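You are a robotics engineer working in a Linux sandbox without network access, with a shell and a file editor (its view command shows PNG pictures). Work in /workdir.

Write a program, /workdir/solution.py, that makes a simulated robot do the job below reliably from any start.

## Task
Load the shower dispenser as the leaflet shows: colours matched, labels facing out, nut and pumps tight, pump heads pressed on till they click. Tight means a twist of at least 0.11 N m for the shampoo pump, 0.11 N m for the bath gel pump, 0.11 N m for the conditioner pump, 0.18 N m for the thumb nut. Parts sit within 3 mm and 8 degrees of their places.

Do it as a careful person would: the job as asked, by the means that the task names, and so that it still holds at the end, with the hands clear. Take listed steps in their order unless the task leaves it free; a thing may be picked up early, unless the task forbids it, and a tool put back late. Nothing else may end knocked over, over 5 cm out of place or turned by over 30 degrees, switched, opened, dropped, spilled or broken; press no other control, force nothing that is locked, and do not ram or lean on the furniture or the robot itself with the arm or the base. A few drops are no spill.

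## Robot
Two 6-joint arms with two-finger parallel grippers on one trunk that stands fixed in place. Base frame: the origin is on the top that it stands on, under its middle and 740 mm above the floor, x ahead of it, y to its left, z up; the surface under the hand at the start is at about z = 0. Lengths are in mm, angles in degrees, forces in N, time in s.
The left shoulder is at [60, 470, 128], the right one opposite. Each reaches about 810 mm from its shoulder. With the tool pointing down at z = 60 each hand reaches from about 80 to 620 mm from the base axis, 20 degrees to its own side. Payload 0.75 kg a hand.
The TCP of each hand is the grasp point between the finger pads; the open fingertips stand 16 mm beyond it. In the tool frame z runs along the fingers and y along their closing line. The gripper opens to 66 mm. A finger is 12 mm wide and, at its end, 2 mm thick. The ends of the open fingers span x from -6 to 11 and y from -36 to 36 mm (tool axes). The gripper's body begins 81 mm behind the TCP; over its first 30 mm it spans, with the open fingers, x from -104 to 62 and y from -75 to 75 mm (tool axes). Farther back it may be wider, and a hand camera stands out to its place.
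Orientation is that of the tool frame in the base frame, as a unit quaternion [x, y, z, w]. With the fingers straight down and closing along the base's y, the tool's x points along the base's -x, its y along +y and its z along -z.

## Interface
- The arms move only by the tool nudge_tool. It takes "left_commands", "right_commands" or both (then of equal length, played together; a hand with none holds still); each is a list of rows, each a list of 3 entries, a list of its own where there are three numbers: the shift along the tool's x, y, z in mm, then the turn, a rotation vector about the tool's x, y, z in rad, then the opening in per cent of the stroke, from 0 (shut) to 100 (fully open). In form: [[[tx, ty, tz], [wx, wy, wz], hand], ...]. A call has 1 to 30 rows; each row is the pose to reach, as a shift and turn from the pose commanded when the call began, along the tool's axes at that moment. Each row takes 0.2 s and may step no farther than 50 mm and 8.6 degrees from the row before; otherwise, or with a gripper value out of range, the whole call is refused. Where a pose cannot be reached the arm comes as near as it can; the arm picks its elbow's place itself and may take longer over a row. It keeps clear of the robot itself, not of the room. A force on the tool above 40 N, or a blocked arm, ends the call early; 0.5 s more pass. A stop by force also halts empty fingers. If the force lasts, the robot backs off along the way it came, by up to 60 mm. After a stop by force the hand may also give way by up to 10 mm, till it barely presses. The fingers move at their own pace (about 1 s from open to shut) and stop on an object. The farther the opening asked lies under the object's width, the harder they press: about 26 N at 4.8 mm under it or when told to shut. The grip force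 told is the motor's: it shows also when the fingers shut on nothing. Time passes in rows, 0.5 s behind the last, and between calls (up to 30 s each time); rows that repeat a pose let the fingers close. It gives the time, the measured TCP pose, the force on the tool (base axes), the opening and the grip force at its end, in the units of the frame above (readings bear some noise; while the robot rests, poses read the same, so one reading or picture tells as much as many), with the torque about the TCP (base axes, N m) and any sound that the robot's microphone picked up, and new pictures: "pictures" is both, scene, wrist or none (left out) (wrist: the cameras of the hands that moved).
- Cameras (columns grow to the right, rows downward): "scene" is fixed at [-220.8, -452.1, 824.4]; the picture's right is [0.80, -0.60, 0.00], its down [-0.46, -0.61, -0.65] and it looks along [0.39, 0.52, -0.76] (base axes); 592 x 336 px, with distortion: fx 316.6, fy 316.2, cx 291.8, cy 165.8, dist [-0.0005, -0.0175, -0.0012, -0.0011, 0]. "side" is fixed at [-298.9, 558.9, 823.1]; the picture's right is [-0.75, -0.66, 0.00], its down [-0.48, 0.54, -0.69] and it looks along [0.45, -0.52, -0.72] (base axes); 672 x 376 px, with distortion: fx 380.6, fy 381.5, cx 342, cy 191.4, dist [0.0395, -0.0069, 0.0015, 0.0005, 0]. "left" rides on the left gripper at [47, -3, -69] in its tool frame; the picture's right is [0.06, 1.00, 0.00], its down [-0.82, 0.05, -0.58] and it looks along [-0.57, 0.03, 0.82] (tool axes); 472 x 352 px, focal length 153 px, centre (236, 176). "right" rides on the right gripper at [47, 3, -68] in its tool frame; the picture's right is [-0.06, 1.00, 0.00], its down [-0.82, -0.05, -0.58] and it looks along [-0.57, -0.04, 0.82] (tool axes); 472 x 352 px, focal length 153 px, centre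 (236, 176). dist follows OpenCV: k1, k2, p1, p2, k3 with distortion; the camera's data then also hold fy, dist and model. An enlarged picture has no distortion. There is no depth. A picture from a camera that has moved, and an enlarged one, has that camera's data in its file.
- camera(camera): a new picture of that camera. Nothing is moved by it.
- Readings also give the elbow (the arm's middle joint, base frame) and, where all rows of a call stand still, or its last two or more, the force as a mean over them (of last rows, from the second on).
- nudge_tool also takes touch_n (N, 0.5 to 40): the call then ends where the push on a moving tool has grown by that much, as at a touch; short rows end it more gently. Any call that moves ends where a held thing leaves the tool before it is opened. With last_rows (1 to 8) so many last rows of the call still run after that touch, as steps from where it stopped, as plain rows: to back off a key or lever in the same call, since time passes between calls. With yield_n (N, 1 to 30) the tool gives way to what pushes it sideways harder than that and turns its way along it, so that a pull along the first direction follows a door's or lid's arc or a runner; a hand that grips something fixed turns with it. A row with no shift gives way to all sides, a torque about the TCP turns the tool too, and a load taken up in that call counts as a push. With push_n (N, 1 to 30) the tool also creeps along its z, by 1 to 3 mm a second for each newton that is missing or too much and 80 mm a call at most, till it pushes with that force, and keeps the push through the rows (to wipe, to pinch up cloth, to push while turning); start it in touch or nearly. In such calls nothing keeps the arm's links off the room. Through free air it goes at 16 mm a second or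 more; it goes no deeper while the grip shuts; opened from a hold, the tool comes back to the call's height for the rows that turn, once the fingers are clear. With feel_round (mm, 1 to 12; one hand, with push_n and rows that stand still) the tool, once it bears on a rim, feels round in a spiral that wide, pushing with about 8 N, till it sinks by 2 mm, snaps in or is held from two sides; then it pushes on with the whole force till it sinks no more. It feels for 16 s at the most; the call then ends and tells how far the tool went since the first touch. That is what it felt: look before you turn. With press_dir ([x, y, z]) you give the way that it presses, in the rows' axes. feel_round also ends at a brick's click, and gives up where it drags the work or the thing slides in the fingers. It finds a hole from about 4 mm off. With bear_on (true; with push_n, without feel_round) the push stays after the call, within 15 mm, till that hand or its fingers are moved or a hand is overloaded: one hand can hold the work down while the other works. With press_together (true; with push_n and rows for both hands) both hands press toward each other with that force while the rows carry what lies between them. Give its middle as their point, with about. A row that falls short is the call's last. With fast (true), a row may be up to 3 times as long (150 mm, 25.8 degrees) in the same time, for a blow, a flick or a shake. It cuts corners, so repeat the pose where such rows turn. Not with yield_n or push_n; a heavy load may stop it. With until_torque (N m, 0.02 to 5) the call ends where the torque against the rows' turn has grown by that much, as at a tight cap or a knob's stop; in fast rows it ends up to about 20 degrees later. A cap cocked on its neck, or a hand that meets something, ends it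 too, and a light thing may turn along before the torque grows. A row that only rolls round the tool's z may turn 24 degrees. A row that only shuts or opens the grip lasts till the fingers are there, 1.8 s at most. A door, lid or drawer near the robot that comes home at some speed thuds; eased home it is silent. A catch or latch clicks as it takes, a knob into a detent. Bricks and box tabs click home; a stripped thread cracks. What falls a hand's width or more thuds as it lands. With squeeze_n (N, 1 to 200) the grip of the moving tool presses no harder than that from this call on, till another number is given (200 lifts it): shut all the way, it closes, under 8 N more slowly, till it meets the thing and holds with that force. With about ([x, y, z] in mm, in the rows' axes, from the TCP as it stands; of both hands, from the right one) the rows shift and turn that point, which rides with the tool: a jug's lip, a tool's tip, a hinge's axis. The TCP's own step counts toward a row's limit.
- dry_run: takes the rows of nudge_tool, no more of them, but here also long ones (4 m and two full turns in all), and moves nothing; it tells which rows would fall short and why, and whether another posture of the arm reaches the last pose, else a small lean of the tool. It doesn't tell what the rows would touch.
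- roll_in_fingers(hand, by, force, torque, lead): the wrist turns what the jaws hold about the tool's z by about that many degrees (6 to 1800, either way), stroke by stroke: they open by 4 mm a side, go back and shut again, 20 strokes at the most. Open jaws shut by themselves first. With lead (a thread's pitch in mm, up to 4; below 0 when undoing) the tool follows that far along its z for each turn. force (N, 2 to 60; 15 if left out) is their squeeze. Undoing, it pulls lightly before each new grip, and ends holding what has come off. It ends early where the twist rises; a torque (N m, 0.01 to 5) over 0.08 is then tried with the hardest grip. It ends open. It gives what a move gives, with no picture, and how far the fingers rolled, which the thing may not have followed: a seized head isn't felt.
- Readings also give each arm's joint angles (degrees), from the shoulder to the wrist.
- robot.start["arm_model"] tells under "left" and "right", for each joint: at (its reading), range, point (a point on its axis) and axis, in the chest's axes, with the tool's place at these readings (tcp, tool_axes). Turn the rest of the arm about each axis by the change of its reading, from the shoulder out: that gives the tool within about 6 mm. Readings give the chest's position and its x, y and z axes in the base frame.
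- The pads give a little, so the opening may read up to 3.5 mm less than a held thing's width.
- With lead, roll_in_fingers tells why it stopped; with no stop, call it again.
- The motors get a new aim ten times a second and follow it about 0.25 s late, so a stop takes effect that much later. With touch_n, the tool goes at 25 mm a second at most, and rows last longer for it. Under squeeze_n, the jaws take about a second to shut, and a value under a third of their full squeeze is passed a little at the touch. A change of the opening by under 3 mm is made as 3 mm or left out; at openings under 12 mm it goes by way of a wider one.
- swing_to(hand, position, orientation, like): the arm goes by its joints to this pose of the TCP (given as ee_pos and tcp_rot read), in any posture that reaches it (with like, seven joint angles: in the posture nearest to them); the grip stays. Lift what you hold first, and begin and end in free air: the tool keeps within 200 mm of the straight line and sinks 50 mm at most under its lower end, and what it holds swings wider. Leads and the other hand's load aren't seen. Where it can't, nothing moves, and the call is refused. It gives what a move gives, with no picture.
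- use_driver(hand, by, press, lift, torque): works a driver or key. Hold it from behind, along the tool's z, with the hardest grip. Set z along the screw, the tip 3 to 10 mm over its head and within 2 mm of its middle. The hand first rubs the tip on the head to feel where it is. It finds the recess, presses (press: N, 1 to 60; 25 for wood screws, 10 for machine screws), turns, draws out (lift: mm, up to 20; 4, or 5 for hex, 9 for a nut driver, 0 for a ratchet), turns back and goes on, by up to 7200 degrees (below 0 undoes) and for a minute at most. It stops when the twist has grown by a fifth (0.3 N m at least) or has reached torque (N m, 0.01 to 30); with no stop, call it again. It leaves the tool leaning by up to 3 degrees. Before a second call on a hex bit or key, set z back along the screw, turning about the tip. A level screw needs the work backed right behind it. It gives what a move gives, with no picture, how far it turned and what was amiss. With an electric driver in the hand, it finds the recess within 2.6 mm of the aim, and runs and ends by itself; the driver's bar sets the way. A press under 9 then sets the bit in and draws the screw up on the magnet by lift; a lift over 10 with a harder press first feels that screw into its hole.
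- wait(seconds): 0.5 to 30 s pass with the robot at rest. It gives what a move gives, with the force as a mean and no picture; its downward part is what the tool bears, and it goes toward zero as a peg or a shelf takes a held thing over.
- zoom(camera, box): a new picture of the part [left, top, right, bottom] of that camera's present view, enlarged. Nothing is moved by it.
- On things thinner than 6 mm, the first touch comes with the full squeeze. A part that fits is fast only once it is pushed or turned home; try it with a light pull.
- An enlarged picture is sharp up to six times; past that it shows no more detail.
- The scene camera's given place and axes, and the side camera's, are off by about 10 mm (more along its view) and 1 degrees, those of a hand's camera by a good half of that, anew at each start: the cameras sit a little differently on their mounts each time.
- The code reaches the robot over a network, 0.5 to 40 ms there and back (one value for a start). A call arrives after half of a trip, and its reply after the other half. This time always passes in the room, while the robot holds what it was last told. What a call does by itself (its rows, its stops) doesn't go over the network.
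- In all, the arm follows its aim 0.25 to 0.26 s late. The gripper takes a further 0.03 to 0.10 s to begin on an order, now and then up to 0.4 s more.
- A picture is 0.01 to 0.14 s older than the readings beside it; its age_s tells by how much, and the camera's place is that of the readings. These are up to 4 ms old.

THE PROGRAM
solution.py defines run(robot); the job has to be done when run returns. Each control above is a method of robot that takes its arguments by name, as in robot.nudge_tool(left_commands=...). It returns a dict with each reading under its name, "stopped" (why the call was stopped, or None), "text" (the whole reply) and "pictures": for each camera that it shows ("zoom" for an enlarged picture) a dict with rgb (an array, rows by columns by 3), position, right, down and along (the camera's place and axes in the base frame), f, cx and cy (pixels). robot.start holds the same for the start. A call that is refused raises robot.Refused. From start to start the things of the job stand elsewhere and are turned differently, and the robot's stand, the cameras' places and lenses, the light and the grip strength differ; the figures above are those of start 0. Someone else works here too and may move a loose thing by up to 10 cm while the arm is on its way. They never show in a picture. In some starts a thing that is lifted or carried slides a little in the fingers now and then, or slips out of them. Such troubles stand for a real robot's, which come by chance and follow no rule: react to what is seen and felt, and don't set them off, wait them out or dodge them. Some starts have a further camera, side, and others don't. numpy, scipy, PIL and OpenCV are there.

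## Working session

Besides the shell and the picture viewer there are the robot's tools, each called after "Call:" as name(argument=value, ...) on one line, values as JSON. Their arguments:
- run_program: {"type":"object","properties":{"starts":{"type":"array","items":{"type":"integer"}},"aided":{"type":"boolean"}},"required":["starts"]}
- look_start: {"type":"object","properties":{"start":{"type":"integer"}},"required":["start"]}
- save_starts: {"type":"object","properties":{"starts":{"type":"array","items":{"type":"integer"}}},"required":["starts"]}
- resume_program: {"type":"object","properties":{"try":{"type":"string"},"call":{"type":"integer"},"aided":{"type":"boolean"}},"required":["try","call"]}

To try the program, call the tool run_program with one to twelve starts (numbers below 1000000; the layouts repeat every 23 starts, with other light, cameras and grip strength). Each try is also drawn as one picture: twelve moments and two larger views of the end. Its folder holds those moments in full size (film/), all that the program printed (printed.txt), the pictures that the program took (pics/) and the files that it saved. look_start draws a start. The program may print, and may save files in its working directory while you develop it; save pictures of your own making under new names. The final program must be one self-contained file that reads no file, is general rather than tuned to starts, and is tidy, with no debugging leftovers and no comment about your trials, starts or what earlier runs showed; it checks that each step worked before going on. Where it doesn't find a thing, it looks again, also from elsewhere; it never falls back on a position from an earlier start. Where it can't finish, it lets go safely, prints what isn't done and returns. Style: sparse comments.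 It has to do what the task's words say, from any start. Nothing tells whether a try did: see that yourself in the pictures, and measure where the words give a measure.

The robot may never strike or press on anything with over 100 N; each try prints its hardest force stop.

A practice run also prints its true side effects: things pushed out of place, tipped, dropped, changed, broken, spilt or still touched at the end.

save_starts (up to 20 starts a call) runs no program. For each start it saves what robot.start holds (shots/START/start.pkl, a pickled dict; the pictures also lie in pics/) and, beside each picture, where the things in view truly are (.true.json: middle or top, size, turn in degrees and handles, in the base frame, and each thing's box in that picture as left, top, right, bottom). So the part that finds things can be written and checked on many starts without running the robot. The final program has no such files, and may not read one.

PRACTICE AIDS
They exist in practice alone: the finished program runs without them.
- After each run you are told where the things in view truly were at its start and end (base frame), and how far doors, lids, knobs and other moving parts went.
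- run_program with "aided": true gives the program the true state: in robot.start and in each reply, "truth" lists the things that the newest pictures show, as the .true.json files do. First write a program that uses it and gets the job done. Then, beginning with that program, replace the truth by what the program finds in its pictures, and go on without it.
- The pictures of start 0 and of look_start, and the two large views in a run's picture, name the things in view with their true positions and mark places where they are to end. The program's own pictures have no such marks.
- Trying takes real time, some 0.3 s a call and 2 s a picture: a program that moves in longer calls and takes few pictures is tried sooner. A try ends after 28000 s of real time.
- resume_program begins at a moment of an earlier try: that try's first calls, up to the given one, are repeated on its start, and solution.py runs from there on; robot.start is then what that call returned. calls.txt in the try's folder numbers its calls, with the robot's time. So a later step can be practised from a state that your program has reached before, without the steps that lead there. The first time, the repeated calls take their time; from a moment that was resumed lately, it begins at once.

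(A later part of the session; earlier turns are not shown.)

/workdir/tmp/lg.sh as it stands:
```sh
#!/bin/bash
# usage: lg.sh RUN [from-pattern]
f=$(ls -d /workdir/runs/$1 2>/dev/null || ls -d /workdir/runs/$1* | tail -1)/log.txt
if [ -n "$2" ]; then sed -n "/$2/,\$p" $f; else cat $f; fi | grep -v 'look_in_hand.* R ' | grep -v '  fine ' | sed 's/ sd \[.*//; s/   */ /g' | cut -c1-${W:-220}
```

```bash
cd /workdir; W=230 tmp/lg.sh 052_start52 | awk '$1>=779 && $1<=839' | cut -c1-230; cat src/cell.py
```

```text
 779 653.6 < plan_to_seat {9.0, left, {T([-2.4 0. 18. ] y-0 l180), 26.4, 8, T([0. 0. 0.] y0 l0)}, T([209.6 51.8 118.5] y105 l0)}
 779 653.6 > take right nut {T([-6.9 0. 18.9] y180 l130), 26.4, 11, T([0. 0. 0.] y0 l0)}
 782 660.8 < go right T([ 8.7 -207.8 60.6] y46 l140) q[130. -8. 146. -54. 52. -58.]
 783 660.8 fit#441 look brass 0.77 n272 [1.9 -0.1 -4.8 | 3.9 -4.4 -0.8]
 783 660.8 fit#442 look brass R 0.65 n280 [0.8 -0.8 -1.3 | -2.0 -5.2 -0.2]
 785 662.6 < settle True [0.1 0.6 0.8 | -0.3 0.1 -0.3]
 786 662.6 fit#443 look brass 0.57 n293 [1.6 2.1 -3.1 | 4.3 -3.8 0.1]
 786 662.6 fit#444 look brass R 0.54 n310 [0.3 -0.4 0.8 | -2.3 0.4 0.3]
 788 664.7 ! nudge_tool stopped in row 1 (right hand): the force on the tool passed its limit at 40 N (the reading ['stops so far: 1, the hardest at 40 N']
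 788 664.7 < settle False [2.7 -0.8 -3.9 | 0.3 0.3 -1.3]
 789 664.7 fit#445 look brass 0.48 n370 [0.2 -0.4 1.1 | -4.9 4.7 0.6]
 789 664.7 fit#446 look brass R 0.33 n345 [1.5 2.2 -3.9 | -0.7 1.1 -0.5]
 791 666.5 < settle True [0.4 0.5 -0.2 | -0.0 -0.2 0.1]
 792 667.6 < set_opening 0.0 -> 25.7 33N
 794 668.8 fit#447 look_in_hand brass 0.39 n314 [1.4 2.6 -9.4 | 0.1 -0.0 -0.4]
 794 668.8 > set_down right T([ 60. 240. 0.] y90 l0)
 800 681.3 < go right T([ 59.4 220.3 60.5] y-87 l127) q[90. 45. 68. -1. 15. -0.]
 801 681.3 fit#449 look_in_hand brass 0.49 n308 [0.2 -0.1 -0.1 | 0.0 -0.7 0.1]
 802 682.1 < settle True [0.1 0.5 1.3 | 0.1 0.0 0.0]
 803 683.3 < settle True [-0.9 0.0 0.5 | -0.0 0.1 0.1]
 804 684.4 > let_go right
 806 686.3 < set_opening 34.4 -> 34.2 0N
 807 687.6 < relay True
 807 687.6 > inspect nut
 811 695.1 < go right T([ 290. -450. 320.] y180 l180) q[ 5. -22. 94. 0. 107. 5.]
 815 700.0 < go left T([ 62.7 198.6 140.8] y90 l180) q[ 89. -14. 122. -0. 72. -1.]
 816 700.0 fit#451 look brass R 0.99 n196 [-2.9 -18.4 2.1 | -0.3 -0.0 11.9]
 817 700.0 fit#452 look brass 0.99 n278 [0.0 -0.0 0.4 | -0.0 -0.0 0.1]
 818 700.0 < plan_to_seat {9.0, left, {T([-2.4 0. 18. ] y-0 l180), 26.4, 8, T([0. 0. 0.] y0 l0)}, T([209.6 51.8 118.5] y105 l0)}
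 818 700.0 > take left nut {T([-2.4 0. 18. ] y-0 l180), 26.4, 8, T([0. 0. 0.] y0 l0)}
 821 702.8 < go left T([ 57.6 219.4 60.6] y102 l180) q[ 91. -10. 136. -0. 54. 13.]
 822 702.8 fit#453 look brass 0.83 n393 [-1.1 0.2 0.2 | -0.0 -0.0 -0.1]
 822 702.8 fit#454 look brass R 0.85 n394 [-1.1 0.2 0.2 | -0.1 -0.0 -0.2]
 824 704.4 < settle True [0.2 -1.3 2.0 | -0.3 -0.0 0.2]
 825 704.4 fit#455 look brass 0.81 n420 [0.1 -0.3 0.0 | -0.0 0.0 -0.3]
 825 704.4 fit#456 look brass R 0.81 n421 [0.0 -0.3 0.1 | -0.2 -0.0 -0.6]
 826 705.5 < settle True [0.4 -0.8 2.0 | -0.5 0.0 0.5]
 827 705.5 fit#457 look brass 0.72 n491 [-0.3 -0.1 -0.9 | 0.0 0.0 0.3]
 827 705.5 fit#458 look brass R 0.74 n493 [-0.4 -0.0 -0.8 | -0.2 -0.0 -0.1]
 832 709.3 < settle True [-0.5 -0.0 -0.3 | 0.0 -0.0 -0.0]
 833 710.4 < set_opening 0.0 -> 25.9 34N
 835 711.6 fit#459 look_in_hand brass 0.80 n380 [0.1 -0.8 0.5 | -0.1 0.2 0.0]
 837 714.0 ! nudge_tool stopped in row 6 (left hand): the held thing left the tool; the commanded pose is now the ['heard: thud, thud', 'stops so far: 1, the hardest at 40 N']
 837 714.0 > recover nut the left arm was stopped: stopped in row 6 (left hand): the held thing left the tool; the 
 838 714.7 ! nudge_tool None ['heard: thud, thud', 'stops so far: 1, the hardest at 40 N']
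 838 714.7 < set_opening 0.0 -> 0.0 23N
 839 716.1 < set_opening 38.4 -> 38.0 0N
from find import *


# ---------------------------------------------------------------- the work place

UP, ROUND = np.array([0, 0, 1.0]), list(range(0, 360, 15))
TILTS, STEEP = (0, -10, 10, -20, 20, -27, 27, -33, 33), (-40, 40, -50, 50, -60, 60)
FLAT, OVER = (-75, 75, -90, 90, -102, 102), (-115, 115, -130, 130, -140, 140, -160, 160, 180)
ROLLS, ENDWISE = ((0, 0), (0, 12), (0, -12)), ((0, 90), (0, -90))
LEANINGS = list(itertools.product((0, 10, -10), (0, -15, -30, 15), [0]))
LOOKOUTS = (150, 70, 0), (60, 180, 70), (80, 300, 0), (280, 330, 0), (250, 160, -70)


def grasps(points, width, pad, yaws, tilts=TILTS, skews=((0, 0),)):
    """Tool poses on a part; the pads meet it at one of the points, pad mm beyond the TCP.

    With a skew (mm, degrees) the hand is rolled and comes off-centre, and the fingers draw the part in as they shut."""
    return [SimpleNamespace(T=pose(p, down(rad(yaw), (0, rad(tilt))) @ rx(rad(roll))) @ pose([-2.4, 0, -pad]), width=width, pad=pad,
                            skew=pose(rz(rad(yaw)) @ [0, aside, 0]), opening=min(STROKE, width + 16 + 2 * abs(aside)),
                            cost=(abs(aside) + min(abs(roll), 45)) / 6 + max(0, pad - 10) / 2)
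            for p, yaw, tilt, (aside, roll) in itertools.product(points, yaws, tilts, skews)]


def both_ways(*yaws):
    return [yaw + flip for yaw in yaws for flip in (0, 180)]


def resting(shape, R):
    """The pose, turned so, with the shape on the table and the middle of its axis over the origin."""
    P = shape.points
    return pose([*(-R[:2, 2] * (P[:, 2].min() + P[:, 2].max()) / 2), -(P @ R[2]).min()], R)


def kind(shape, grasps, spare=(), steep=(), level=0.0, white=None, turns=(0,), flat_top=False):
    """spare: grasps that only serve to move it on the table; steep: to stand it up again; turns: the turns that make no difference."""
    solids = shape.solids + (white.solids if white else [])
    whole, outside, width = Shape(solids, holes=shape.holes), skin(solids, 10), grasps[0].width
    sides = [rx(np.pi / 2) @ rz(a) for a in rad(turns[::3] if flat_top and len(turns) > 1 else (0, 180, -90))]
    rests = [pose()] * (white is None), [resting(whole, R) for R in sides], [resting(whole, rx(np.pi))] * flat_top
    return SimpleNamespace(**locals())


KINDS = {
    'bottle': kind(BOTTLE, grasps([(0, 0, 88)], 42, 8, (90, 270)), grasps([(0, 0, 88)], 42, 8, (0, 180)),
                   grasps([(0, 0, 72)], 42, 6, ROUND[::6], STEEP) + grasps([(0, 0, 30), (0, 0, 72)], 42, 6, ROUND[::6], (-85, 85))
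                   + grasps([(0, 0, 30), (0, 0, 72)], 56, 6, ROUND[3::6], (-85, 85))),
    'yoke': kind(YOKE, grasps([(0, y, 2) for y in (-31, 31)], 40, 14, (90, 270), TILTS[:5]), level=8),
    'nut': kind(NUT, grasps([(0, 0, 10)], 26.4, 8, ROUND, TILTS[:5]), turns=ROUND, flat_top=True, steep=[
        *grasps([(0, 0, 10)], 26.4, 11, ROUND, STEEP), *grasps([(0, 0, 10)], 26.4, 10, ROUND[::12], FLAT),
        *grasps([(0, 0, 7)], 26.4, 12, ROUND[::3], OVER), *grasps([(0, 0, 7.5)], 15, 9, ROUND, [0], ENDWISE)]),
    'pump': kind(COLLAR, grasps([(0, 0, 10.5)], 31, 9, ROUND, TILTS + STEEP[1::2]), level=RACK_TOP, white=STEM, turns=ROUND,
                 steep=grasps([(0, 0, 9)], 31, 8, both_ways(0), (-85, 85, -60, 60, -110, 110))),
    'head': kind(HEAD, grasps([(0, 0, 17)], 25.2, 7, both_ways(0, -15, 15, -30, 30)), [
        *grasps([(0, 0, 17)], 25.2, 10, both_ways(-30, 30, -42, 42), TILTS[:7], ((0, 0), (8, 0), (-8, 0), (8, 12), (-8, -12), (15, 10), (-15, -10))),
        *(g for pad in (8, 12) for g in grasps([(-10.8, 0, 16.5)], 46.8, pad, both_ways(90, 78, 102), TILTS, ROLLS))], [
        *(g for z, tilts in ((16.5, STEEP + FLAT), (13, OVER)) for g in grasps([(0, 0, z)], 25.2, 12, both_ways(0, -30, 30), tilts)),
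        *(g for z, tilts in ((16.5, STEEP + FLAT), (13, OVER)) for g in grasps([(-10.8, 0, z)], 46.8, 13, both_ways(90, 78, 102), tilts)),
        *grasps([(0, 0, 10.5)], 21, 9, ROUND, [0], ENDWISE)], flat_top=True),
}


class Part(Thing):
    def __init__(self, sort, tint):
        self.sort, self.kind, self.fitted, self.shots, self.last, self.turned, self.tried = sort, KINDS[sort], None, [], None, 0.0, []
        super().__init__(self.kind.whole, None, tint)
        self.name = f"{COLOURS.get(tint, '')} {sort}".strip()

    @property
    def askew(self):
        """Whether it may be slanted or at another height than its usual one."""
        return self.sort == 'yoke' or bool(lean(self.T) > 4 or abs(self.T[2, 3] - self.kind.level) > 6)

    def lose(self):
        self.last, self.T, self.fitted = self.last if self.T is None else self.T[:3, 3] * [1, 1, 0], None, None

    def focus(self, T=None):
        """The points that a close picture should take in."""
        P = self.shape.points
        return apply(self.T if T is None else T, P[P[:, 2] >= 0])

    def lacks_spout(self, T, pic, others):
        """A head's round body fits at any turn; this tells a wrong one."""
        P = apply(T, np.array([[(x, y, 16.5) for y in np.linspace(-3.4, 3.4, 7)] for x in range(-31, -16, 2)]))
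        P = P[in_view(pic, P[:, 3], others)]
        return self.sort == 'head' and len(P) > 2 and pic.sample(pic.mask(self.tint), pic.project(P)).max(1).mean() < 0.2

    def shows_hub(self, T, pics, others):
        """A nut's outline fits either way up; this tells rings on what should be its plain face."""
        lines, ripples = apply(T, np.stack([ring(r, 15, n=24) for r in np.arange(5, 11, 0.25)], 1)), []
        for pic in pics:
            P = lines[in_view(pic, lines[:, 0], others) & in_view(pic, lines[:, -1], others)]
            if self.sort == 'nut' and len(P) and T[:3, 2] @ (pic.eye - T[:3, 3]) > 0.4 * norm(pic.eye - T[:3, 3]):
                light = pic.sample(np.log(cv2.GaussianBlur(pic.rgb[..., 0], (0, 0), 0.8) + 20), pic.project(P))
                ripples += list(abs(light[:, 4:] + light[:, :-4] - 2 * light[:, 2:-2]).max(1))
        return len(ripples) > 5 and np.median(ripples) > 0.1

    def pieces(self, T=None):
        T = self.T if T is None else T
        return [Thing(self.kind.shape, T, self.tint)] + ([Thing(self.kind.white, T)] if self.kind.white else [])


class Patch:
    """A low obstacle, known by the spots of the table that it covers."""

    def __init__(self, spots, height):
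        self.spots, self.height = np.vstack([spots, [1e4, 1e4]]), height

    def distance(self, P):
        return np.maximum(cKDTree(self.spots).query(P[:, :2])[0] - 1, P[:, 2] - self.height).min()


class Lost(Trouble):
    """A part is not where it was thought to be."""


class Cell:
    """What stands where, and moving and looking among it."""

    def __init__(self, robot):
        self.robot, self.arms = robot, [Arm(robot, 'left'), Arm(robot, 'right')]
        self.calib = Calibration(self.arms)
        self.parts = {(sort, tint): Part(sort, tint) for sort, tints in (
            ('bottle', COLOURS), ('pump', COLOURS), ('yoke', ['black']), ('head', COLOURS), ('nut', ['brass'])) for tint in tints}
        self.fixed, self.rest, self.active, self.shots = [Thing(STAND, pose())], [], None, []

    @property
    def base(self):
        return Thing(BASE, self.calib.base)

    def things(self, *but):
        """All that is known to stand about, except for the given parts."""
        for p in self.parts.values():
            if p.fitted is not None:
                p.T = self.calib.base @ p.fitted
        held = [a.held for a in self.arms]
        return self.fixed + [self.base] + [p for p in self.parts.values() if p.T is not None and p not in but and p not in held]

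    def nearest(self, p):
        return min(self.arms, key=lambda arm: norm(arm.shoulder - p))

    def gaps(self, P, *but):
        """Distance of the points from each obstacle; the last is the space behind the base, where the leaflet stands."""
        return np.array([t.distance(P) for t in self.things(*but) + self.rest + [Thing(BEHIND, self.calib.base)]])

    def room(self, arm, T, P, *but):
        """The same for points that ride with the tool at this pose; the forearm counts against the robot's stand."""
        gaps, joints = self.gaps(apply(T, P), *but), arm.chain(arm.ik(T))[2]
        gaps[0] = min(gaps[0], STAND.distance(np.linspace(joints[2], joints[3], 12), 70).min() - 38)
        return gaps

    def use(self, arm):
        """One arm works at a time; the other is parked."""
        if self.active not in (None, arm):
            self.park(self.active)
        self.active = arm
        arm.reset_aim()

    def route(self, arm, goal, opening, aside):
        """Postures that lead, after a step aside, over everything that is in the way; None if there are none."""
        P = hand_points(round(max(arm.opening, opening or 0)))
        if arm.held:
            P = np.vstack([P, apply(arm.hold, arm.held.kind.outside)])
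        need = np.minimum(np.minimum(self.room(arm, arm.T, P), self.room(arm, goal, P)) - 3, 14)
        need[-1] -= min(25, norm(aside))
        far = norm((goal - arm.T)[:2, 3]) > 50
        lowest = NECK + 12 - min(apply(T, P)[:, 2].min() - T[2, 3] for T in (arm.T, goal)) if far else 0
        least, best, start = 7, None, shifted(arm.T, aside)
        for detour, z in itertools.product((False, True), [lowest] + [z for z in range(90, 361, 30) if z > lowest]):
            stops = [arm.T, start, arm.raised(start, z), arm.raised(goal, z), goal]
            if detour:
                stops.insert(3, arm.unpolar(np.r_[rad(-55) * arm.side, 330, (arm.polar(stops[2]) + arm.polar(stops[3]))[2:] / 2]))
            wanted = [q for A, B in zip(stops, stops[1:]) if norm(A - B) > 1e-6 for q in arm.arc(B, A)]
            path = [np.clip(q, LOWEST - rad(3), HIGHEST + rad(3)) for q in wanted]
            short = 0 if np.array_equal(path, wanted) else 2
            for a, b in zip([arm.q] + path, path):
                gaps = np.minimum(*(self.room(arm, arm.fk(q), P) for q in ((a + b) / 2, b)))
                short = max(short, (need - gaps).max()) if abs(b - a).max() < 0.8 else np.inf
                if short >= least:
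                    break
            if short < least and path and "robot's body" in arm.rehearse(path):
                short += 5
            if short < least:
                least, best = short - 1, path
            if least < 1:
                break
        return best

    def go(self, arm, *goals, opening=None):
        """Move to the first of the goals that there is a free way to."""
        self.use(arm)
        for aside, goal in itertools.product((0 * UP, *ring(25, 0, n=8), *ring(60, 0, n=8)), goals):
            path = self.route(arm, goal, opening, aside) if arm.slack(goal) > -3 else None
            if path:
                arm.must(arm.follow(path, grip=opening and 100 * opening / STROKE))
                arm.confirm_aim()
            if path is not None:
                return
        raise Trouble('there is no free way')

    def park(self, arm):
        self.active = None
        self.go(arm, pose([290, 450 * arm.side, 320], down(0)))
        self.active = None

    def visit(self, arm, target, offset):
        """Bring the hand's camera near target + offset, with the target in its free view."""
        options = []
        for pull, yaw, tilt in itertools.product(range(0, 300, 25), rad(np.arange(-150, 151, 30)), rad([-30, -15, 0, 15])):
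            eye = target + offset + rz(arm.bearing(target)) @ [-pull, 0, 0]
            R = down(arm.bearing(eye) + yaw, (0, tilt))
            x, y, z = R.T @ (target - eye)
            cost = (np.arctan2(-x, z) - 0.12) ** 2 / 0.03 + np.arctan2(y, z) ** 2 / 0.2 + (yaw / 2) ** 2 + (tilt / 0.5) ** 2 + pull / 25
            options.append((cost, pose(eye - R @ arm.mount[:3, 3], R)))
        free = (T for _, T in sorted(options, key=lambda o: o[0])
                if arm.slack(T) > 2 and self.room(arm, T, hand_points(STROKE))[:-1].min() > 15)
        self.go(arm, *itertools.islice(free, 12), opening=STROKE)

    def tour(self, arm):
        """Go round the lookouts and give a picture from each."""
        for x, y, yaw in LOOKOUTS:
            p = np.array([x, y * arm.side, 320])
            self.go(arm, pose(p, down(arm.bearing(p) + rad(yaw) * arm.side)), opening=STROKE)
            yield arm.snap()

    def calibrate(self, arm):
        shots, close, seen = [], [], False
        for pic in self.tour(arm):
            shots.append(pic)
            arm.table = table_colour([p.rgb for p in shots])
            if len(shots) in (1, 4):
                self.calib.see_fingers(arm.snap(np.array([apply(arm.T, [2, y, 8]) for y in (-42, 42)]), 14))
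            seen = self.see_base(arm, close) or seen if seen else self.calib.find_base(arm.place_picture(pic))
        if not seen:
            raise Trouble('the base is not to be seen')
        for offset in (-110, 0, 265), (0, 0, 275), (70, 0, 275):
            self.visit(arm, apply(self.calib.base, [15, 0, 25]), self.calib.base[:3, :3] @ offset)
            shots.append(arm.snap())
            self.see_base(arm, close)
        for pic in shots + close:
            pic.table, pic.masks = arm.table, {}
        self.shots += shots
        return close

    def see_base(self, arm, kept=None):
        pic = arm.snap(self.base.corners(), 8)
        good = self.calib.see_base(pic, [t for t in self.things() if t.shape is not BASE])
        if good and kept is not None:
            kept.append(pic)
        return good

    def survey(self):
        for arm in self.arms:
            arm.reset_aim()
            arm.must(arm.follow(arm.arc(arm.raised(arm.T, 300))))
            arm.must(arm.follow(arm.arc(pose([290, 450 * arm.side, 320], down(0)))))
        self.read_tags([pic for arm in self.arms for pic in self.calibrate(arm)])
        for pic in self.shots:
            pic.arm.place_picture(pic)
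        for part in self.parts.values():
            self.spot(part, self.shots)
        pumps = np.array([p.T[:3, 3] for p in self.parts.values() if p.sort == 'pump' and p.T is not None])
        if len(pumps) > 1:
            along = np.linalg.svd(pumps - pumps.mean(0))[2][0]
            self.fixed.append(Thing(RACK, pose([*pumps.mean(0)[:2], 0], rz(np.arctan2(along[0], -along[1]))), 'wood'))

    def read_tags(self, pics):
        """Which pocket has which colour on its tag."""
        spots = np.array([[(-28, y + dy, z) for dy in (-15, -8, 0, 8, 15) for z in (17, 28)] for y in (PITCH, 0, -PITCH)])
        hues = np.zeros((3, 2))
        for pic in pics:
            pic.arm.place_picture(pic)
            P, eye = apply(self.calib.base, spots), apply(inv(self.calib.base), pic.eye)
            if in_view(pic, P.reshape(-1, 3)).all():
                hue = np.median(pic.sample(np.dstack(pic.chroma()[:2]), pic.project(P)), 1)
                hues += (hue - hue.mean(0)) * max(0, (-28 - eye[0]) / norm(eye)) ** 2
        usual = {'green': (-0.27, 0.15), 'orange': (0.42, 0.15), 'pink': (0.49, -0.05)}
        order = max(itertools.permutations(COLOURS), key=lambda tints: (hues * [usual[t] for t in tints]).sum())
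        if not hues.any():
            raise Trouble('the colour tags are not to be seen')
        self.pocket = dict(zip(order, (PITCH, 0, -PITCH)))

    def on_table(self, T):
        """Rules out what is seen in the leaflet or far off."""
        x, y, _ = apply(inv(self.calib.base), T[:3, 3])
        return -330 < x < 230 and abs(y) < 560

    def spot(self, part, pics):
        """Find a part that stands as usual."""
        T, score = detect(part.pieces()[0], pose([0, 0, part.kind.level]), pics, self.things(part), self.on_table)
        part.T, part.shots = T if score > 0.18 else None, list(pics)
        return part.T is not None

    def surroundings(self, part):
        """What may hide a part, and what may show its colour."""
        others = self.things(part)
        return others, [t for t in others if t.tint == part.tint] + [Thing(BEHIND, self.calib.base @ pose([70, 0, 0]))]

    def close_ups(self, part, middle):
        """Pictures of a place from two or three free sides and from above."""
        arm, others, pics = self.nearest(middle), self.things(part), []
        box = middle + np.vstack([np.eye(3), -np.eye(3)]) * (22 + min(60, np.ptp(part.shape.points, axis=0).max() / 2))
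        offsets = [rz(arm.bearing(middle) + a) @ [-120, 0, 165] for a in rad([65, -65, 180, 0, 120, -120])]
        offsets.sort(key=lambda offset: any(t.hides(middle + offset, middle[None] + offset / 8, 5)[0] for t in others))
        for offset in *offsets[:2], 200 * UP:
            with contextlib.suppress(Trouble):
                self.visit(arm, middle, offset)
                pics.append(arm.snap(box))
        return pics

    def make_out(self, part, middle, pics):
        """Fit a part, however it lies, to close pictures of a patch of its colour; True if it is there."""
        thing, around = Thing(part.kind.shape, None, part.tint), self.surroundings(part)
        reach, round_ = 20 + np.ptp(thing.shape.points, axis=0).max() / 2, len(part.kind.turns) > 1
        middle = next(patches(thing, pics, lattice(middle - reach, middle + reach, reach / 15), *around), None)
        if middle is None:
            return False
        others, best = [t for t in around[0] if norm(t.T[:2, 3] - middle[:2]) < 220], 0.6
        for T in postures(thing, pics, middle, rad([0] if round_ else ROUND), *around):
            for slant in 7, 3, 1:
                if slant == 1 and part.shows_hub(T, pics, others):
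                    T = T @ pose([0, 0, 20.2], rx(np.pi))
                move, share = fit_apart(part.pieces(T), pics, spread(2, 2, slant, slant), middle, others)
                T = move @ T
                if share < 0.45:
                    break
            self.note(part, share, lean(T), T[:3, 3], apply(T, part.shape.points)[:, 2].min())
            if share > best and apply(T, part.shape.points)[:, 2].min() > -6:
                part.T, part.shots, best = T, pics, share
        if part.T is not None and not part.askew:
            part.T = upright(part.T, part.T[2, 3])
        elif part.T is not None and round_:
            part.T = pose(part.T[:3, 3], rz(np.arctan2(part.T[1, 2], part.T[0, 2])) @ ry(rad(lean(part.T))))
        return part.T is not None

    def searches(self, part):
        """More and more pictures to find a part in: first round where it was last, then from everywhere."""
        pics, arms = [], self.arms
        if part.last is not None:
            arms = sorted(arms, key=lambda arm: norm(arm.shoulder - part.last))
            for offset in (0, 0, 340), (-70, 130, 310), (-70, -130, 310):
                with contextlib.suppress(Trouble):
                    self.visit(arms[0], part.last, rz(arms[0].bearing(part.last)) @ offset)
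                    pics.append(arms[0].snap())
            yield pics
        for arm in arms:
            pics += self.tour(arm)
            yield pics

    def locate(self, part):
        """Search for a part that is missing."""
        if part.T is not None:
            return
        grid, seen = lattice((-140, -580, 4), (440, 580, 200), 7.0), []
        for pics in self.searches(part):
            if part.sort == 'yoke' and self.spot(part, pics):
                return
            for middle in itertools.islice(patches(Thing(part.kind.shape, None, part.tint), pics, grid, *self.surroundings(part)), 3):
                if all(norm(middle - p) > 15 for p in seen) and self.make_out(part, middle, self.close_ups(part, middle)):
                    return
                seen.append(middle)
        raise Trouble(f'the {part.name} is not to be found')

    def look(self, arm, part, off, rough=False):
        """Measure a part afresh, given how far off it may be."""
        pivot = apply(part.T, part.kind.shape.points.mean(0))
        pic = arm.snap(part.focus(), 10 if rough else 5)
        others = [pic.fingers] + [t for t in self.things(part) if norm(t.T[:2, 3] - pivot[:2]) < 220]
        cov = spread(off, *((off, off) if part.askew else (0.5, 0.2)), 8 if rough else 2) + self.calib.doubt(pic, pivot)
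        T, share = None, -1
        for slant in LEANINGS if rough and part.sort == 'yoke' else [(0, 0, 0)]:
            guess = motion(np.r_[0, 0, 0, part.T[:3, :3] @ rad(slant)], pivot) @ part.T
            things = part.pieces(guess)
            found = fit(things, [pic], cov, pivot, others, True) if rough else refit(things, [pic], cov / 4, cov, pivot, others)
            if found.share > share + 0.02:
                T, share = found.move @ guess, found.share
        if share < 0.45 or (contrast(part.pieces(T)[0], pic, others[1:]) or 0) < 0.15 or part.lacks_spout(T, pic, others[1:]):
            raise Lost(f'the {part.name} is not where it was')
        part.T = T
        return pic
```

```bash
cd /workdir; cat solution.py; cat src/dev.py; cat tmp/wrap_drop.py
```

```text
import sys; sys.path.insert(0,'/workdir/src')
import dev
from dev import *
dev.SAVE=1; dev.FINELOG=False
def hook(j):
    j.parts['nut','brass'].lose(); j.active=j.arms[1]
    for a in j.arms: a.lose_aim()
def run(robot):
    main(robot,'/workdir/runs/050_start52/ck_yoke_black.pkl',352,only=('nut',),hook=hook)
import sys,os,time,pickle,json,traceback
import job,cell,find,calib,vis
from job import *
from devvis import draw
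np.set_printoptions(suppress=True,linewidth=220,precision=2)
class Proxy:
    def __init__(s,robot,n=0): s._r=robot; s.start=robot.start; s.Refused=robot.Refused; s.n=n; s.t=0; s.truth={}; s.spent=0; s.calls=[]
    def __getattr__(s,n):
        f=getattr(s._r,n)
        def g(**k):
            s.n+=1; t0=time.time(); r=f(**k); s.spent+=time.time()-t0; s.t=r.get('time_s',s.t)
            for t in r.get('truth') or []: s.truth[t['name']]=t
            txt=r.get('text',''); s.calls.append((s.n,n,k,{a:b for a,b in r.items() if a not in('pictures','truth')}))
            extra=[l for l in txt.split('\n') if l and not l.startswith(('left','right','time','chest','picture','Picture'))]
            if n not in('zoom','camera') and (r.get('stopped') or (n!='dry_run' and 'out of reach' in txt) or 'sound' in txt or 'heard' in txt): log('  !',n,str(r.get('stopped'))[:90],[e for e in extra if not e.startswith('stopped')])
            return r
        return g
LOG=None; ROBOT=None; DEPTH=[0]; NP=[0]; SAVE=True; CK=True
def log(*a):
    global LOG
    if LOG is None: LOG=open('log.txt','w')
    print('%4d %5.1f'%(ROBOT.n,ROBOT.t)+'  '*DEPTH[0],*a,file=LOG,flush=True)
def G(g): return '[%s | %s]'%(' '.join('%.1f'%v for v in g[:3]),' '.join('%.1f'%v for v in deg(g[3:])))
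_fit=vis.fit
def tfit(things,pics,cov,pivot=None,others=(),rough=False,width=None):
    f=_fit(things,pics,cov,pivot,others,rough,width); NP[0]+=1; who=sys._getframe(1).f_code.co_name; who=sys._getframe(2).f_code.co_name if who=='refit' else who
    log('fit#%d'%NP[0],who,things[0].tint,'R' if rough else '','%.2f n%d'%(f.share,f.count),G(f.x),'sd',G(np.sqrt(np.diag(f.cov))))
    if SAVE:
        os.makedirs('fits',exist_ok=True)
        cv2.imwrite('fits/%03d.jpg'%NP[0],np.hstack([draw(p,[t.at(f.move@t.T) for t in things],others,1) for p in pics]),[1,88])
        if SAVE>1: pickle.dump(([(t.T,t.tint,t.shape) for t in things],[(np.uint8(p.rgb),p.T,p.f,p.centre,p.table) for p in pics],cov,pivot,[(o.T,o.tint,o.shape) for o in others],rough,f.x),open('fits/%03d.pkl'%NP[0],'wb'))
    return f
for m in(job,cell,find,calib,vis): m.fit=tfit
def show(x):
    if isinstance(x,(Part,Arm)): return x.name
    if isinstance(x,np.ndarray): return 'T(%s y%.0f l%.0f)'%(x[:3,3].round(1),deg(heading(x)),lean(x)) if x.shape==(4,4) else G(x) if x.shape==(6,) else str(x) if x.size<8 else '..'
    if isinstance(x,SimpleNamespace): return '{'+', '.join(show(v) for v in list(vars(x).values())[:4])+'}'
    if isinstance(x,(tuple,list)): return '('+', '.join(show(v) for v in x[:4])+')'
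    return '%.1f'%x if isinstance(x,float) else str(x)[:90] if isinstance(x,(str,int,bool,np.bool_,type(None),Exception)) else '..'
def trace(cls,name,after=None,head=True):
    f=getattr(cls,name)
    def g(self,*a,**k):
        if head: log('>',name,*map(show,a))
        DEPTH[0]+=head
        try: r=f(self,*a,**k)
        finally: DEPTH[0]-=head
        if after: log('<',name,after(self,r,*a,**k))
        return r
    setattr(cls,name,g)
SKIP='work_off use route things nearest gaps stance seat tour base go look visit spot see_base park steps note mate dispenser label_signs plan regrip view locate room height screw_grip bear on_table free_spots stroke surroundings close_ups searches plan_relay'.split()
for c in(Cell,Job):
    for n in list(vars(c)):
        if callable(vars(c)[n]) and not n.startswith('_') and n not in SKIP: trace(c,n,(lambda s,r,*a,**k:show(r)) if n in('plan_to_seat','slide_in','press','draw_up','screw','relay','make_out','lay_down') else None,n not in('home','look_in_hand','plan_to_seat'))
trace(Job,'home',lambda s,r,arm,*a,**k:'miss '+G(arm.miss(r,arm.hold[:3,3]))+' hold '+show(arm.hold)+' op %.1f'%arm.opening,False)
trace(Cell,'spot',lambda s,r,p,*a,**k:p.name+' '+show(p.T),False)
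trace(Cell,'go',lambda s,r,arm,goal,*a,**k:arm.name+' '+show(goal)+' q%s'%deg(arm.q).round(),False)
trace(Arm,'settle',lambda s,r,goal,point=(0,0,0),*a,**k:str(r)+' '+G(s.miss(goal,point)),False)
trace(Arm,'set_opening',lambda s,r,o:'%.1f -> %.1f %.0fN'%(o,s.opening,s.squeeze),False)
_correct=Arm.correct
def correct(s,goal,point=(0,0,0),*a,**k):
    e,q0,s0,a0=s.miss(goal,point),s.motors.copy(),s.strain(),s.aim.copy(); r=_correct(s,goal,point,*a,**k)
    if FINELOG: log('   fine',G(e),'want',deg(s.want),'got',deg(s.motors-q0),'s0',deg(s0),'s1',deg(s.strain()))
    return r
Arm.correct=correct; FINELOG=True
def truth(j,*names):
    j.robot.camera(camera='scene')
    for n,t in j.robot.truth.items():
        if any(k in n for k in names): log('TRUTH',n,t['centre'],'yaw',t['yaw']+90,'tilt',t['tilt'],t['foot_top_z'],{k:v for k,v in t.items() if k not in('name','centre','yaw','tilt','foot_top_z','box','size')})
def note(j,part,*a):
    arm=j.active
    t=[t for n,t in j.robot.truth.items() if part and n.endswith(part.name)]
    log('note',sys._getframe(1).f_code.co_name,*[np.round(np.asarray(x,float),2) for x in a],'tq',arm.reply[arm.name+'_torque'][2],'tw %.2f'%arm.twist,'F',arm.reply[arm.name+'_ft_force'],*(t and (t[0]['centre'],t[0]['foot_top_z'],t[0]['yaw']+90,t[0]['tilt'])))
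Job.note=note
def attach(j,robot):
    j.robot=robot
    for a in j.arms: a.robot=robot
def checkpoint(j,name):
    r=j.robot; attach(j,None)
    for p in j.shots+[q for x in j.parts.values() for q in x.shots]: p.masks={}
    for v in j.calib.views: v[0].masks={}
    try: pickle.dump((j,r.n),open(f'ck_{name}.pkl','wb'))
    finally: attach(j,r)
    log('== checkpoint',name,'call',r.n)
def begin(robot,resume=None,at=None):
    global ROBOT
    if resume:
        j,n=pickle.load(open(resume,'rb')); ROBOT=Proxy(robot,n); attach(j,ROBOT)
        for p in j.parts.values(): p.kind=KINDS[p.sort]; p.shape=p.kind.whole; p.tried=getattr(p,'tried',[])
        if at: ROBOT.n=at
        for a in j.arms: a.read(robot.start)
        return j
    ROBOT=Proxy(robot); return Job(ROBOT)

JOBS=[]; _do=Job.do
def do(j,p):
    r=_do(j,p)
    if r: j.done.append(p); log('== done',p.name); CK and checkpoint(j,p.sort+'_'+p.tint)
    else: log('== put off',p.name)
    return r
Job.do=do
def main(robot,resume=None,at=None,only=None,hook=None):
    t0=time.time(); j=begin(robot,resume,at); out='ok'; hook and hook(j)
    try:
        if not resume: j.survey(); j.order=j.steps(); j.done=[]; CK and checkpoint(j,'survey')
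        left=[p for p in j.order if p not in j.done and not(only and p.sort not in only)]; JOBS.append(j)
        while left:
            try: j.work_off(left)
            except Trouble as e:
                p=left.pop(0); log('== FAILED',p.name,e); print('FAILED',p.name)
                if p.sort in('bottle','yoke'): raise
                if p.sort=='pump' and j.parts['head',p.tint] in left: left.remove(j.parts['head',p.tint])
                j.withdraw()
        j.park(j.active)
    except Exception: log(traceback.format_exc()); out=traceback.format_exc()[-200:]
    pickle.dump(j.robot.calls,open('calls.pkl','wb'))
    print(out,'real',round(time.time()-t0),'in calls',round(j.robot.spent),time.strftime('%H:%M:%S',time.gmtime(t0)))


DROPS={}
_send=Arm.send
def send(s,aims,grip=None,**k):
    left=DROPS.get(s.held.name) if s.held else None
    if left and s.grip==0 and grip is None:
        if left[0]>=len(aims): left[0]-=len(aims)
        else:
            n=left.pop(0); aims=list(aims[:n+3])[:30]; aims+= [aims[-1]]*max(0,n+3-len(aims)); rows=s.rows(aims)
            for r in rows[s.name+'_commands'][n:]: r[2]=min(100,(s.opening+6)/.66)
            s.read(s.robot.nudge_tool(**rows)); s.aim=np.array(aims[-1]); _send(s,[s.aim]*2,0); s.lose_aim()
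            s.reply['stopped']='injected drop'; log('!! drop',s.held.name,show(s.T@s.hold)); return False
    return _send(s,aims,grip,**k)
Arm.send=send
def true_of(j,part):
    n={'bottle':f'square {part.name}','pump':part.name,'head':part.name.replace('head','pump head'),'yoke':'locking yoke','nut':'thumb nut'}[part.sort]
    t=j.robot.truth.get(n); return t and dict(c=t['centre'],tilt=t['tilt'],yaw=t['yaw']+90,z=t['foot_top_z'])
MID={'bottle':[0,0,63],'pump':[0,0,-33.3],'head':[-10.6,0,10.5],'yoke':[22,0,2.5],'nut':[0,0,7.5]}
def strip(p): return dict(rgb=np.uint8(p.rgb),T=p.T,f=p.f,centre=p.centre,table=p.table,tool=p.tool,opening=p.opening)
_patches=cell.patches; NS=[0]; JOB=[None,None]
_sur=Cell.surroundings
def sur(j,part): JOB[:]=j,part; return _sur(j,part)
Cell.surroundings=sur
def patches_(thing,pics,grid,*a):
    j,part=JOB; NS[0]+=1; os.makedirs('sets',exist_ok=True)
    pickle.dump(dict(key=(part.sort,part.tint),pics=[strip(p) for p in pics],low=grid[0,0],high=grid[-1,-1],step=grid[0,1,2]-grid[0,0,2],base=j.calib.base,truth=true_of(j,part),
        parts={k:p.T for k,p in j.parts.items() if p is not part},fixed=[t.T for t in j.fixed]),open('sets/%03d.pkl'%NS[0],'wb'))
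    out=list(itertools.islice(_patches(thing,pics,grid,*a),3)); log('patches #%d'%NS[0],part.name,np.round(out).tolist(),'truth',true_of(j,part)); return iter(out)
cell.patches=patches_
trace(Cell,'make_out',lambda s,r,p,*m:'%s mid %s truth %s'%(show(p.T),r and apply(p.T,MID[p.sort]).round(),true_of(s,p)),False)

_ls=Part.lacks_spout
def ls(p,T,pic,others):
    if p.sort=='head':
        P = apply(T, np.array([[(x, y, 16.5) for y in np.linspace(-3.4, 3.4, 7)] for x in range(-31, -16, 2)])); P=P[in_view(pic,P[:,3],others)]
        log('spout',p.tint,len(P),'%.2f'%(pic.sample(pic.mask(p.tint),pic.project(P)).max(1).mean() if len(P) else -1))
    return _ls(p,T,pic,others)
Part.lacks_spout=ls
import sys; sys.path.insert(0,'/workdir/src')
import dev
from dev import *
dev.SAVE=1; dev.FINELOG=False
def run(robot):
    rng=np.random.default_rng(int(abs(robot.start['left_ee_pos'][0]*10)))
    for n in 'shampoo','bath gel','conditioner':
        dev.DROPS[n+' head']=[int(rng.integers(2,14))]; dev.DROPS[n+' pump']=[int(rng.integers(9,20))]
    dev.DROPS['nut']=[int(rng.integers(3,14))]; dev.DROPS['conditioner bottle']=[int(rng.integers(5,12))]
    main(robot)
```

```bash
cd /workdir; cat src/arm.py
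```

```text
from shapes import *


# ---------------------------------------------------------------- arms

UPPER, FORE, HAND, STROKE = np.array([59.55, 0, 300]), 300.0, 199.8, 66.0
LOWEST, HIGHEST = rad([-171, -100, 28, -100, 12, -171]), rad([171, 66, 172, 100, 122, 171])
FRICTION = rad([0.11, 0.7, 0.48, 0.12, 0.14, 0.17])
GIVE = rad([0.5, 0.25, 0.27, 0.5, 0.47, 0.5]) / 1000
WRIST_STIFFNESS = 0.157  # N m per degree


class Trouble(Exception):
    pass


def down(yaw, tilt=(0, 0)):
    """Fingers down; tilt is a turn about the tool's x and y."""
    return rz(yaw) @ ry(np.pi) @ rot([tilt[0], tilt[1], 0])


class Arm:
    """Joint readings plus their offsets are q; aim is what the motors were last told."""

    def __init__(self, robot, name):
        self.robot, self.name = robot, name
        self.side = 1 if name == 'left' else -1
        self.shoulder = np.array([60.0, 470.0 * self.side, 128.0])
        s = self.side
        self.mount = self.given_mount = pose([46.6, -3.0 * s, -68.6], Rotation.from_matrix(
            [[0.0597 * s, -0.8165, -0.5743], [0.9982, 0.0488 * s, 0.0345 * s], [0, -0.5752, 0.818]]).as_matrix())
        self.offset, self.grip, self.lost, self.allowed = np.zeros(6), 100.0, True, {}
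        self.held, self.grasp, self.hold, self.turn, self.drift, self.heard = None, None, pose(), pose(), pose(), ''
        self.table, self.lens = (0.07, 0.19, 4.9), Picture(robot.start['pictures'][name])
        self.read(robot.start)
        self.aim = self.motors.copy()

    def chain(self, q):
        s = -self.side
        R1 = rz(s * q[0])
        R2, R3 = R1 @ ry(q[1]), R1 @ ry(q[1] + q[2])
        R4 = R3 @ rz(s * q[3])
        R6 = R4 @ ry(q[4]) @ rz(s * q[5])
        elbow = self.shoulder + R2 @ UPPER
        wrist = elbow + R3[:, 2] * FORE
        axes = np.array([[0, 0, s], R1[:, 1], R1[:, 1], s * R3[:, 2], R4[:, 1], s * R6[:, 2]])
        return pose(wrist + R6[:, 2] * HAND, R6), axes, np.array([self.shoulder] * 2 + [elbow] + [wrist] * 3)

    def fk(self, q):
        return self.chain(q)[0]

    def jacobian(self, q, point=(0, 0, 0)):
        T, axes, pivots = self.chain(q)
        return np.vstack([np.cross(axes, apply(T, point) - pivots).T, axes.T])

    def ik(self, T):
        s, w = -self.side, T[:3, 3] - T[:3, 2] * HAND - self.shoulder
        a, r, upper, kink = np.arctan2(w[1], w[0]), norm(w[:2]), norm(UPPER), np.arctan2(UPPER[0], UPPER[2])
        bend = np.arccos(np.clip((w @ w - upper ** 2 - FORE ** 2) / (2 * upper * FORE), -1, 1))
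        q2 = np.arctan2(r, w[2]) - np.arctan2(FORE * np.sin(bend), upper + FORE * np.cos(bend)) - kink
        M = (rz(a) @ ry(q2 + bend + kink)).T @ T[:3, :3]
        return np.array([s * a, q2, bend + kink, s * np.arctan2(M[1, 2], M[0, 2]),
                         np.arccos(np.clip(M[2, 2], -1, 1)), s * np.arctan2(M[2, 1], -M[2, 0])])

    def slack(self, T):
        """Degrees by which the joints stay within their working range at this pose."""
        q = self.ik(T)
        return deg(min((q - LOWEST).min(), (HIGHEST - q).min()))

    def sag(self, q):
        T, axes, pivots = self.chain(q)
        levers = np.cross(pivots[3] + 110 * T[:3, 2] - pivots, [0, 0, -1.0])
        return (levers * axes).sum(1) * rad([0, 1.95, 1.55, 3.0, 2.0, 0]) / 1000

    def read(self, reply):
        n = self.name
        q = rad(np.delete(reply[n + '_joint angles'], 2))
        miss = gap(pose(reply[n + '_ee_pos'], Rotation.from_quat(reply[n + '_tcp_rot']).as_matrix()), self.fk(q))
        J, w = self.jacobian(q), 1 / np.square([0.06] * 3 + [rad(0.05)] * 3)
        self.motors = q + np.linalg.solve((J.T * w) @ J + np.eye(6) / rad(0.04) ** 2, (J.T * w) @ miss)
        self.opening, self.squeeze, self.reply = reply[n + '_opening'], reply[n + '_gripper_force'], reply
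        self.heard += str(reply.get('heard') or '')

    @property
    def q(self):
        return self.motors + self.offset

    @property
    def T(self):
        return self.fk(self.q)

    def strain(self):
        """How far each joint is held off its rest."""
        return self.motors - self.sag(self.motors) - self.aim

    def rows(self, aims):
        start = inv(self.fk(self.aim))
        return {self.name + '_commands': [[D[:3, 3].round(3).tolist(), rotvec(D[:3, :3]).round(6).tolist(), self.grip]
                                          for D in (start @ self.fk(q) for q in aims)]}

    def send(self, aims, grip=None, **options):
        """Play motor aims, one a row. A stop leaves the true aim unknown."""
        self.grip = self.grip if grip is None else float(np.clip(grip, 0, 100))
        for k in range(0, len(aims), 30):
            self.read(self.robot.nudge_tool(**self.rows(aims[k:k + 30]), **options))
            self.aim = np.array(aims[k:k + 30][-1])
            if self.reply['stopped'] or 'out of reach' in self.reply['text']:
                self.lose_aim()
                return False
        return True

    def rehearse(self, path):
        """What the robot, which keeps clear of its own body, says to these postures."""
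        return self.robot.dry_run(**self.rows([q - self.offset - self.sag(q) for q in path[::-1 - len(path) // 30][::-1]]))['text']

    def reaches(self, T):
        """Whether the hand can come down to this pose, by way of a swing close to the shoulder."""
        key = (T.round(2) + 0.0).tobytes()
        if key not in self.allowed:
            hubs = [self.unpolar(np.r_[v[0], 280, 470, v[3], 0, 0]) for v in (self.polar(self.T), self.polar(T))]
            stops = [self.T, *hubs, self.raised(T, 260)]
            path = [q for A, B in zip(stops, stops[1:]) for q in self.arc(B, A)]
            self.allowed[key] = 'posture' not in self.rehearse(path + [self.ik(shifted(T, rz(self.bearing(T[:3, 3])) @ [-2, 0, -4]))])
        return self.allowed[key]

    def must(self, went):
        if not went:
            raise Trouble(f"the {self.name} arm was stopped: {self.reply['stopped'] or 'out of reach'}")

    def set_opening(self, opening):
        return self.send([self.aim], 100 * opening / STROKE)

    def lose_aim(self):
        self.aim, self.lost = self.motors - self.sag(self.motors), True

    def confirm_aim(self):
        """In free air: give the motors their aim as an absolute pose, since the rows only add up."""
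        T = self.fk(self.aim)
        try:
            self.read(self.robot.swing_to(hand=self.name, position=T[:3, 3].round(2).tolist(), like=np.insert(deg(self.aim), 2, 0).tolist(),
                                          orientation=Rotation.from_matrix(T[:3, :3]).as_quat().round(6).tolist()))
            self.lost = False
        except self.robot.Refused:
            self.lost = True

    def reset_aim(self):
        if self.lost:
            self.lose_aim()
            self.confirm_aim()

    def rows_to(self, start, aim, step):
        A, B = self.fk(start), self.fk(aim)
        n = max(1, int(np.ceil(norm(B[:3, 3] - A[:3, 3]) / step)), int(np.ceil(deg(norm(rotvec(A[:3, :3].T @ B[:3, :3]))) / 8.2)))
        return [start + (aim - start) * (k + 1) / n for k in range(n)]

    def follow(self, path, step=40.0, grip=None, **options):
        """Go through joint postures that lie close together, leading each joint by its friction."""
        aims, last, lead = [self.aim], self.q, -self.strain()
        for q in path:
            lead = np.clip(lead + 2 * (q - last), -FRICTION, FRICTION)
            aims += self.rows_to(aims[-1], q - self.offset - self.sag(q) + lead, step + 8)
            last = q
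        return self.send(aims[1:], grip, **options)

    def line(self, goal, step=40.0, start=None):
        """Postures along the straight way to a pose."""
        A = self.T if start is None else start
        d = gap(goal, A)
        n = max(1, int(np.ceil(norm(d[:3]) / step)), int(np.ceil(deg(norm(d[3:])) / 7)))
        return [self.ik(pose(A[:3, 3] + d[:3] * k / n, rot(d[3:] * k / n) @ A[:3, :3])) for k in range(1, n + 1)]

    def move(self, goal, step=40.0, grip=None, **options):
        return self.follow(self.line(goal, step), step, grip, **options)

    def polar(self, T):
        """Bearing, radius and height of the wrist, then the tool's yaw against that bearing and its tilt."""
        w = T[:3, 3] - T[:3, 2] * HAND - self.shoulder
        bearing = np.arctan2(w[1], w[0])
        x, y, z, s = Rotation.from_matrix(down(bearing).T @ T[:3, :3]).as_quat(canonical=True)
        yaw = -2 * np.arctan2(z, s)
        return np.array([bearing, norm(w[:2]), w[2], yaw, *rotvec(down(bearing + yaw).T @ T[:3, :3])[:2]])

    def unpolar(self, v):
        R = down(v[0] + v[3], v[4:])
        return pose(self.shoulder + rz(v[0]) @ [v[1], 0, v[2]] + R[:, 2] * HAND, R)

    def arc(self, goal, start=None, step=42.0):
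        """Postures along a sweep round the shoulder."""
        a, b = self.polar(self.T if start is None else start), self.polar(goal)
        T = [self.unpolar(v) for v in np.linspace(a, b, 7)]
        d = np.array([gap(A, B) for A, B in zip(T, T[1:])])
        n = max(1, int(np.ceil(6 * max(norm(d[:, :3], axis=1).max() / step, deg(norm(d[:, 3:], axis=1).max()) / 7.5))))
        return [self.ik(self.unpolar(v)) for v in np.linspace(a, b, n + 1)[1:]]

    def bearing(self, p):
        return np.arctan2(p[1] - self.shoulder[1], p[0] - self.shoulder[0])

    def above(self, T, rise):
        """The pose lifted; close to the arm's foot it also has to move outward."""
        outward = 0.3 * (norm(T[:2, 3] - self.shoulder[:2]) < 150)
        return shifted(T, rise * rz(self.bearing(T[:3, 3])) @ [outward, 0, 1])

    def raised(self, T, z):
        """The pose lifted to at least that height, and drawn in as far as it must be to reach it."""
        T = shifted(T, [0, 0, max(0, z - T[2, 3])])
        for _ in range(30):
            if self.ik(T)[2] > LOWEST[2]:
                break
            T = shifted(T, rz(self.bearing(T[:3, 3])) @ [-8, 0, 0])
        return T

    def lean_on(self, q, force, point=(0, 0, 0)):
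        """The motors' aim that pushes with this force (base axes) at posture q."""
        torque = self.jacobian(q, point)[:3].T @ force
        return q - self.offset - self.sag(q) + GIVE * torque + FRICTION * np.tanh(torque / 300)

    def push(self, q, force):
        """Bear on what is gripped at posture q; the last joint stays."""
        return self.send([np.r_[self.lean_on(q, force)[:5], self.aim[5]]])

    def rest_at(self, T):
        """Aim the motors, without any lead, at the place and axis of this pose; the last joint stays."""
        q = self.ik(T)
        return self.send(self.rows_to(self.aim, np.r_[(q - self.offset - self.sag(q))[:5], self.aim[5]], 10))

    def roll(self, angle, step=22.0, **options):
        """Turn the last joint alone to this angle; clockwise from above counts up."""
        aim = np.r_[self.aim[:5], -self.side * rad(angle)]
        return self.send(np.linspace(self.aim, aim, 2 + int(deg(abs(aim - self.aim)[5]) / step))[1:], **options)

    @property
    def rolled(self):
        return -self.side * deg(self.motors[5])

    @property
    def twist(self):
        return self.side * deg(self.strain()[5]) * WRIST_STIFFNESS

    def miss(self, goal, point=(0, 0, 0)):
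        return gap(goal @ pose(point), self.T @ pose(point))

    def correct(self, goal, point=(0, 0, 0), scale=(0.3, 0.8, 0.7), rows=1):
        """One fine step; scale is the error that counts sideways, in height and in angle."""
        J, e = self.jacobian(self.q, point), self.miss(goal, point)
        w = 1 / np.square([scale[0], scale[0], scale[1]] + [rad(scale[2])] * 3)
        strain, best = self.strain(), None
        for use in np.ndindex(2, 2, 2, 2, 2, 2):
            k = np.flatnonzero(use)
            dq = np.zeros(6)
            dq[k] = np.linalg.solve((J[:, k].T * w) @ J[:, k] + 1e-6 * np.eye(len(k)), (J[:, k].T * w) @ e)
            scatter = rad(0.07) + 0.12 * np.maximum(FRICTION + np.sign(dq) * strain, 0)
            cost = w @ (e - J @ dq) ** 2 + w @ (J[:, k] ** 2 @ scatter[k] ** 2)
            if best is None or cost < best[0]:
                best = cost, dq
        dq = self.want = best[1]
        lead = np.where(dq == 0, np.clip(-strain, -0.6 * FRICTION, 0.6 * FRICTION),
                        np.sign(dq) * np.clip(-strain * np.sign(dq), 0.9 * FRICTION, 2.2 * FRICTION))
        aim = self.motors + dq - self.sag(self.motors + dq) + lead
        return self.send([self.aim + (aim - self.aim) * (k + 1) / rows for k in range(rows)])

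    def settle(self, goal, point=(0, 0, 0), side=0.6, height=1.0, angle=1.2, tries=8):
        """Correct till the pose is reached; what bars the way down is not pushed against."""
        above = 0
        for _ in range(tries):
            if above > 2 and -self.miss(goal, point)[2] > 0.75 * above:
                goal = shifted(goal, [0, 0, 0.5 - self.miss(goal, point)[2]])
            e = self.miss(goal, point)
            if norm(e[:2]) < side and abs(e[2]) < height and deg(norm(e[3:])) < angle:
                return True
            above = -e[2]
            if not self.correct(goal, point, (side, height, angle), 1 + int(norm(e[:3]) / 15 + deg(norm(e[3:])) / 5)):
                break
        return False

    def snap(self, P=None, pad=6):
        """A picture of this hand's camera, enlarged round the points if there are any."""
        if P is None:
            return self.picture(self.robot.camera(camera=self.name)['pictures'][self.name])
        self.lens.T, size = self.T @ self.mount, np.array([self.lens.w, self.lens.h])
        uv = np.clip(self.lens.project(P), 0, size)
        half = np.clip((np.ptp(uv, axis=0) / 2 + pad) / size, 1 / 12, 0.5).max() * size
        middle = np.clip((uv.min(0) + uv.max(0)) / 2, half, size - half)
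        box = np.clip([middle - half, middle + half], 0, size).ravel().round(2).tolist()
        return self.picture(self.robot.zoom(camera=self.name, box=box)['pictures']['zoom'])

    def picture(self, data):
        pic = Picture(data, self.table)
        pic.arm, pic.motors, pic.opening = self, self.ik(pic.T @ inv(self.given_mount)), self.opening
        return self.place_picture(pic)

    def place_picture(self, pic):
        """Set the camera's place by the corrected joints and mount."""
        pic.tool = self.fk(pic.motors + self.offset)
        pic.T, pic.fingers = pic.tool @ self.mount, Thing(finger_shape(pic.opening), pic.tool, 'black')
        return pic
```

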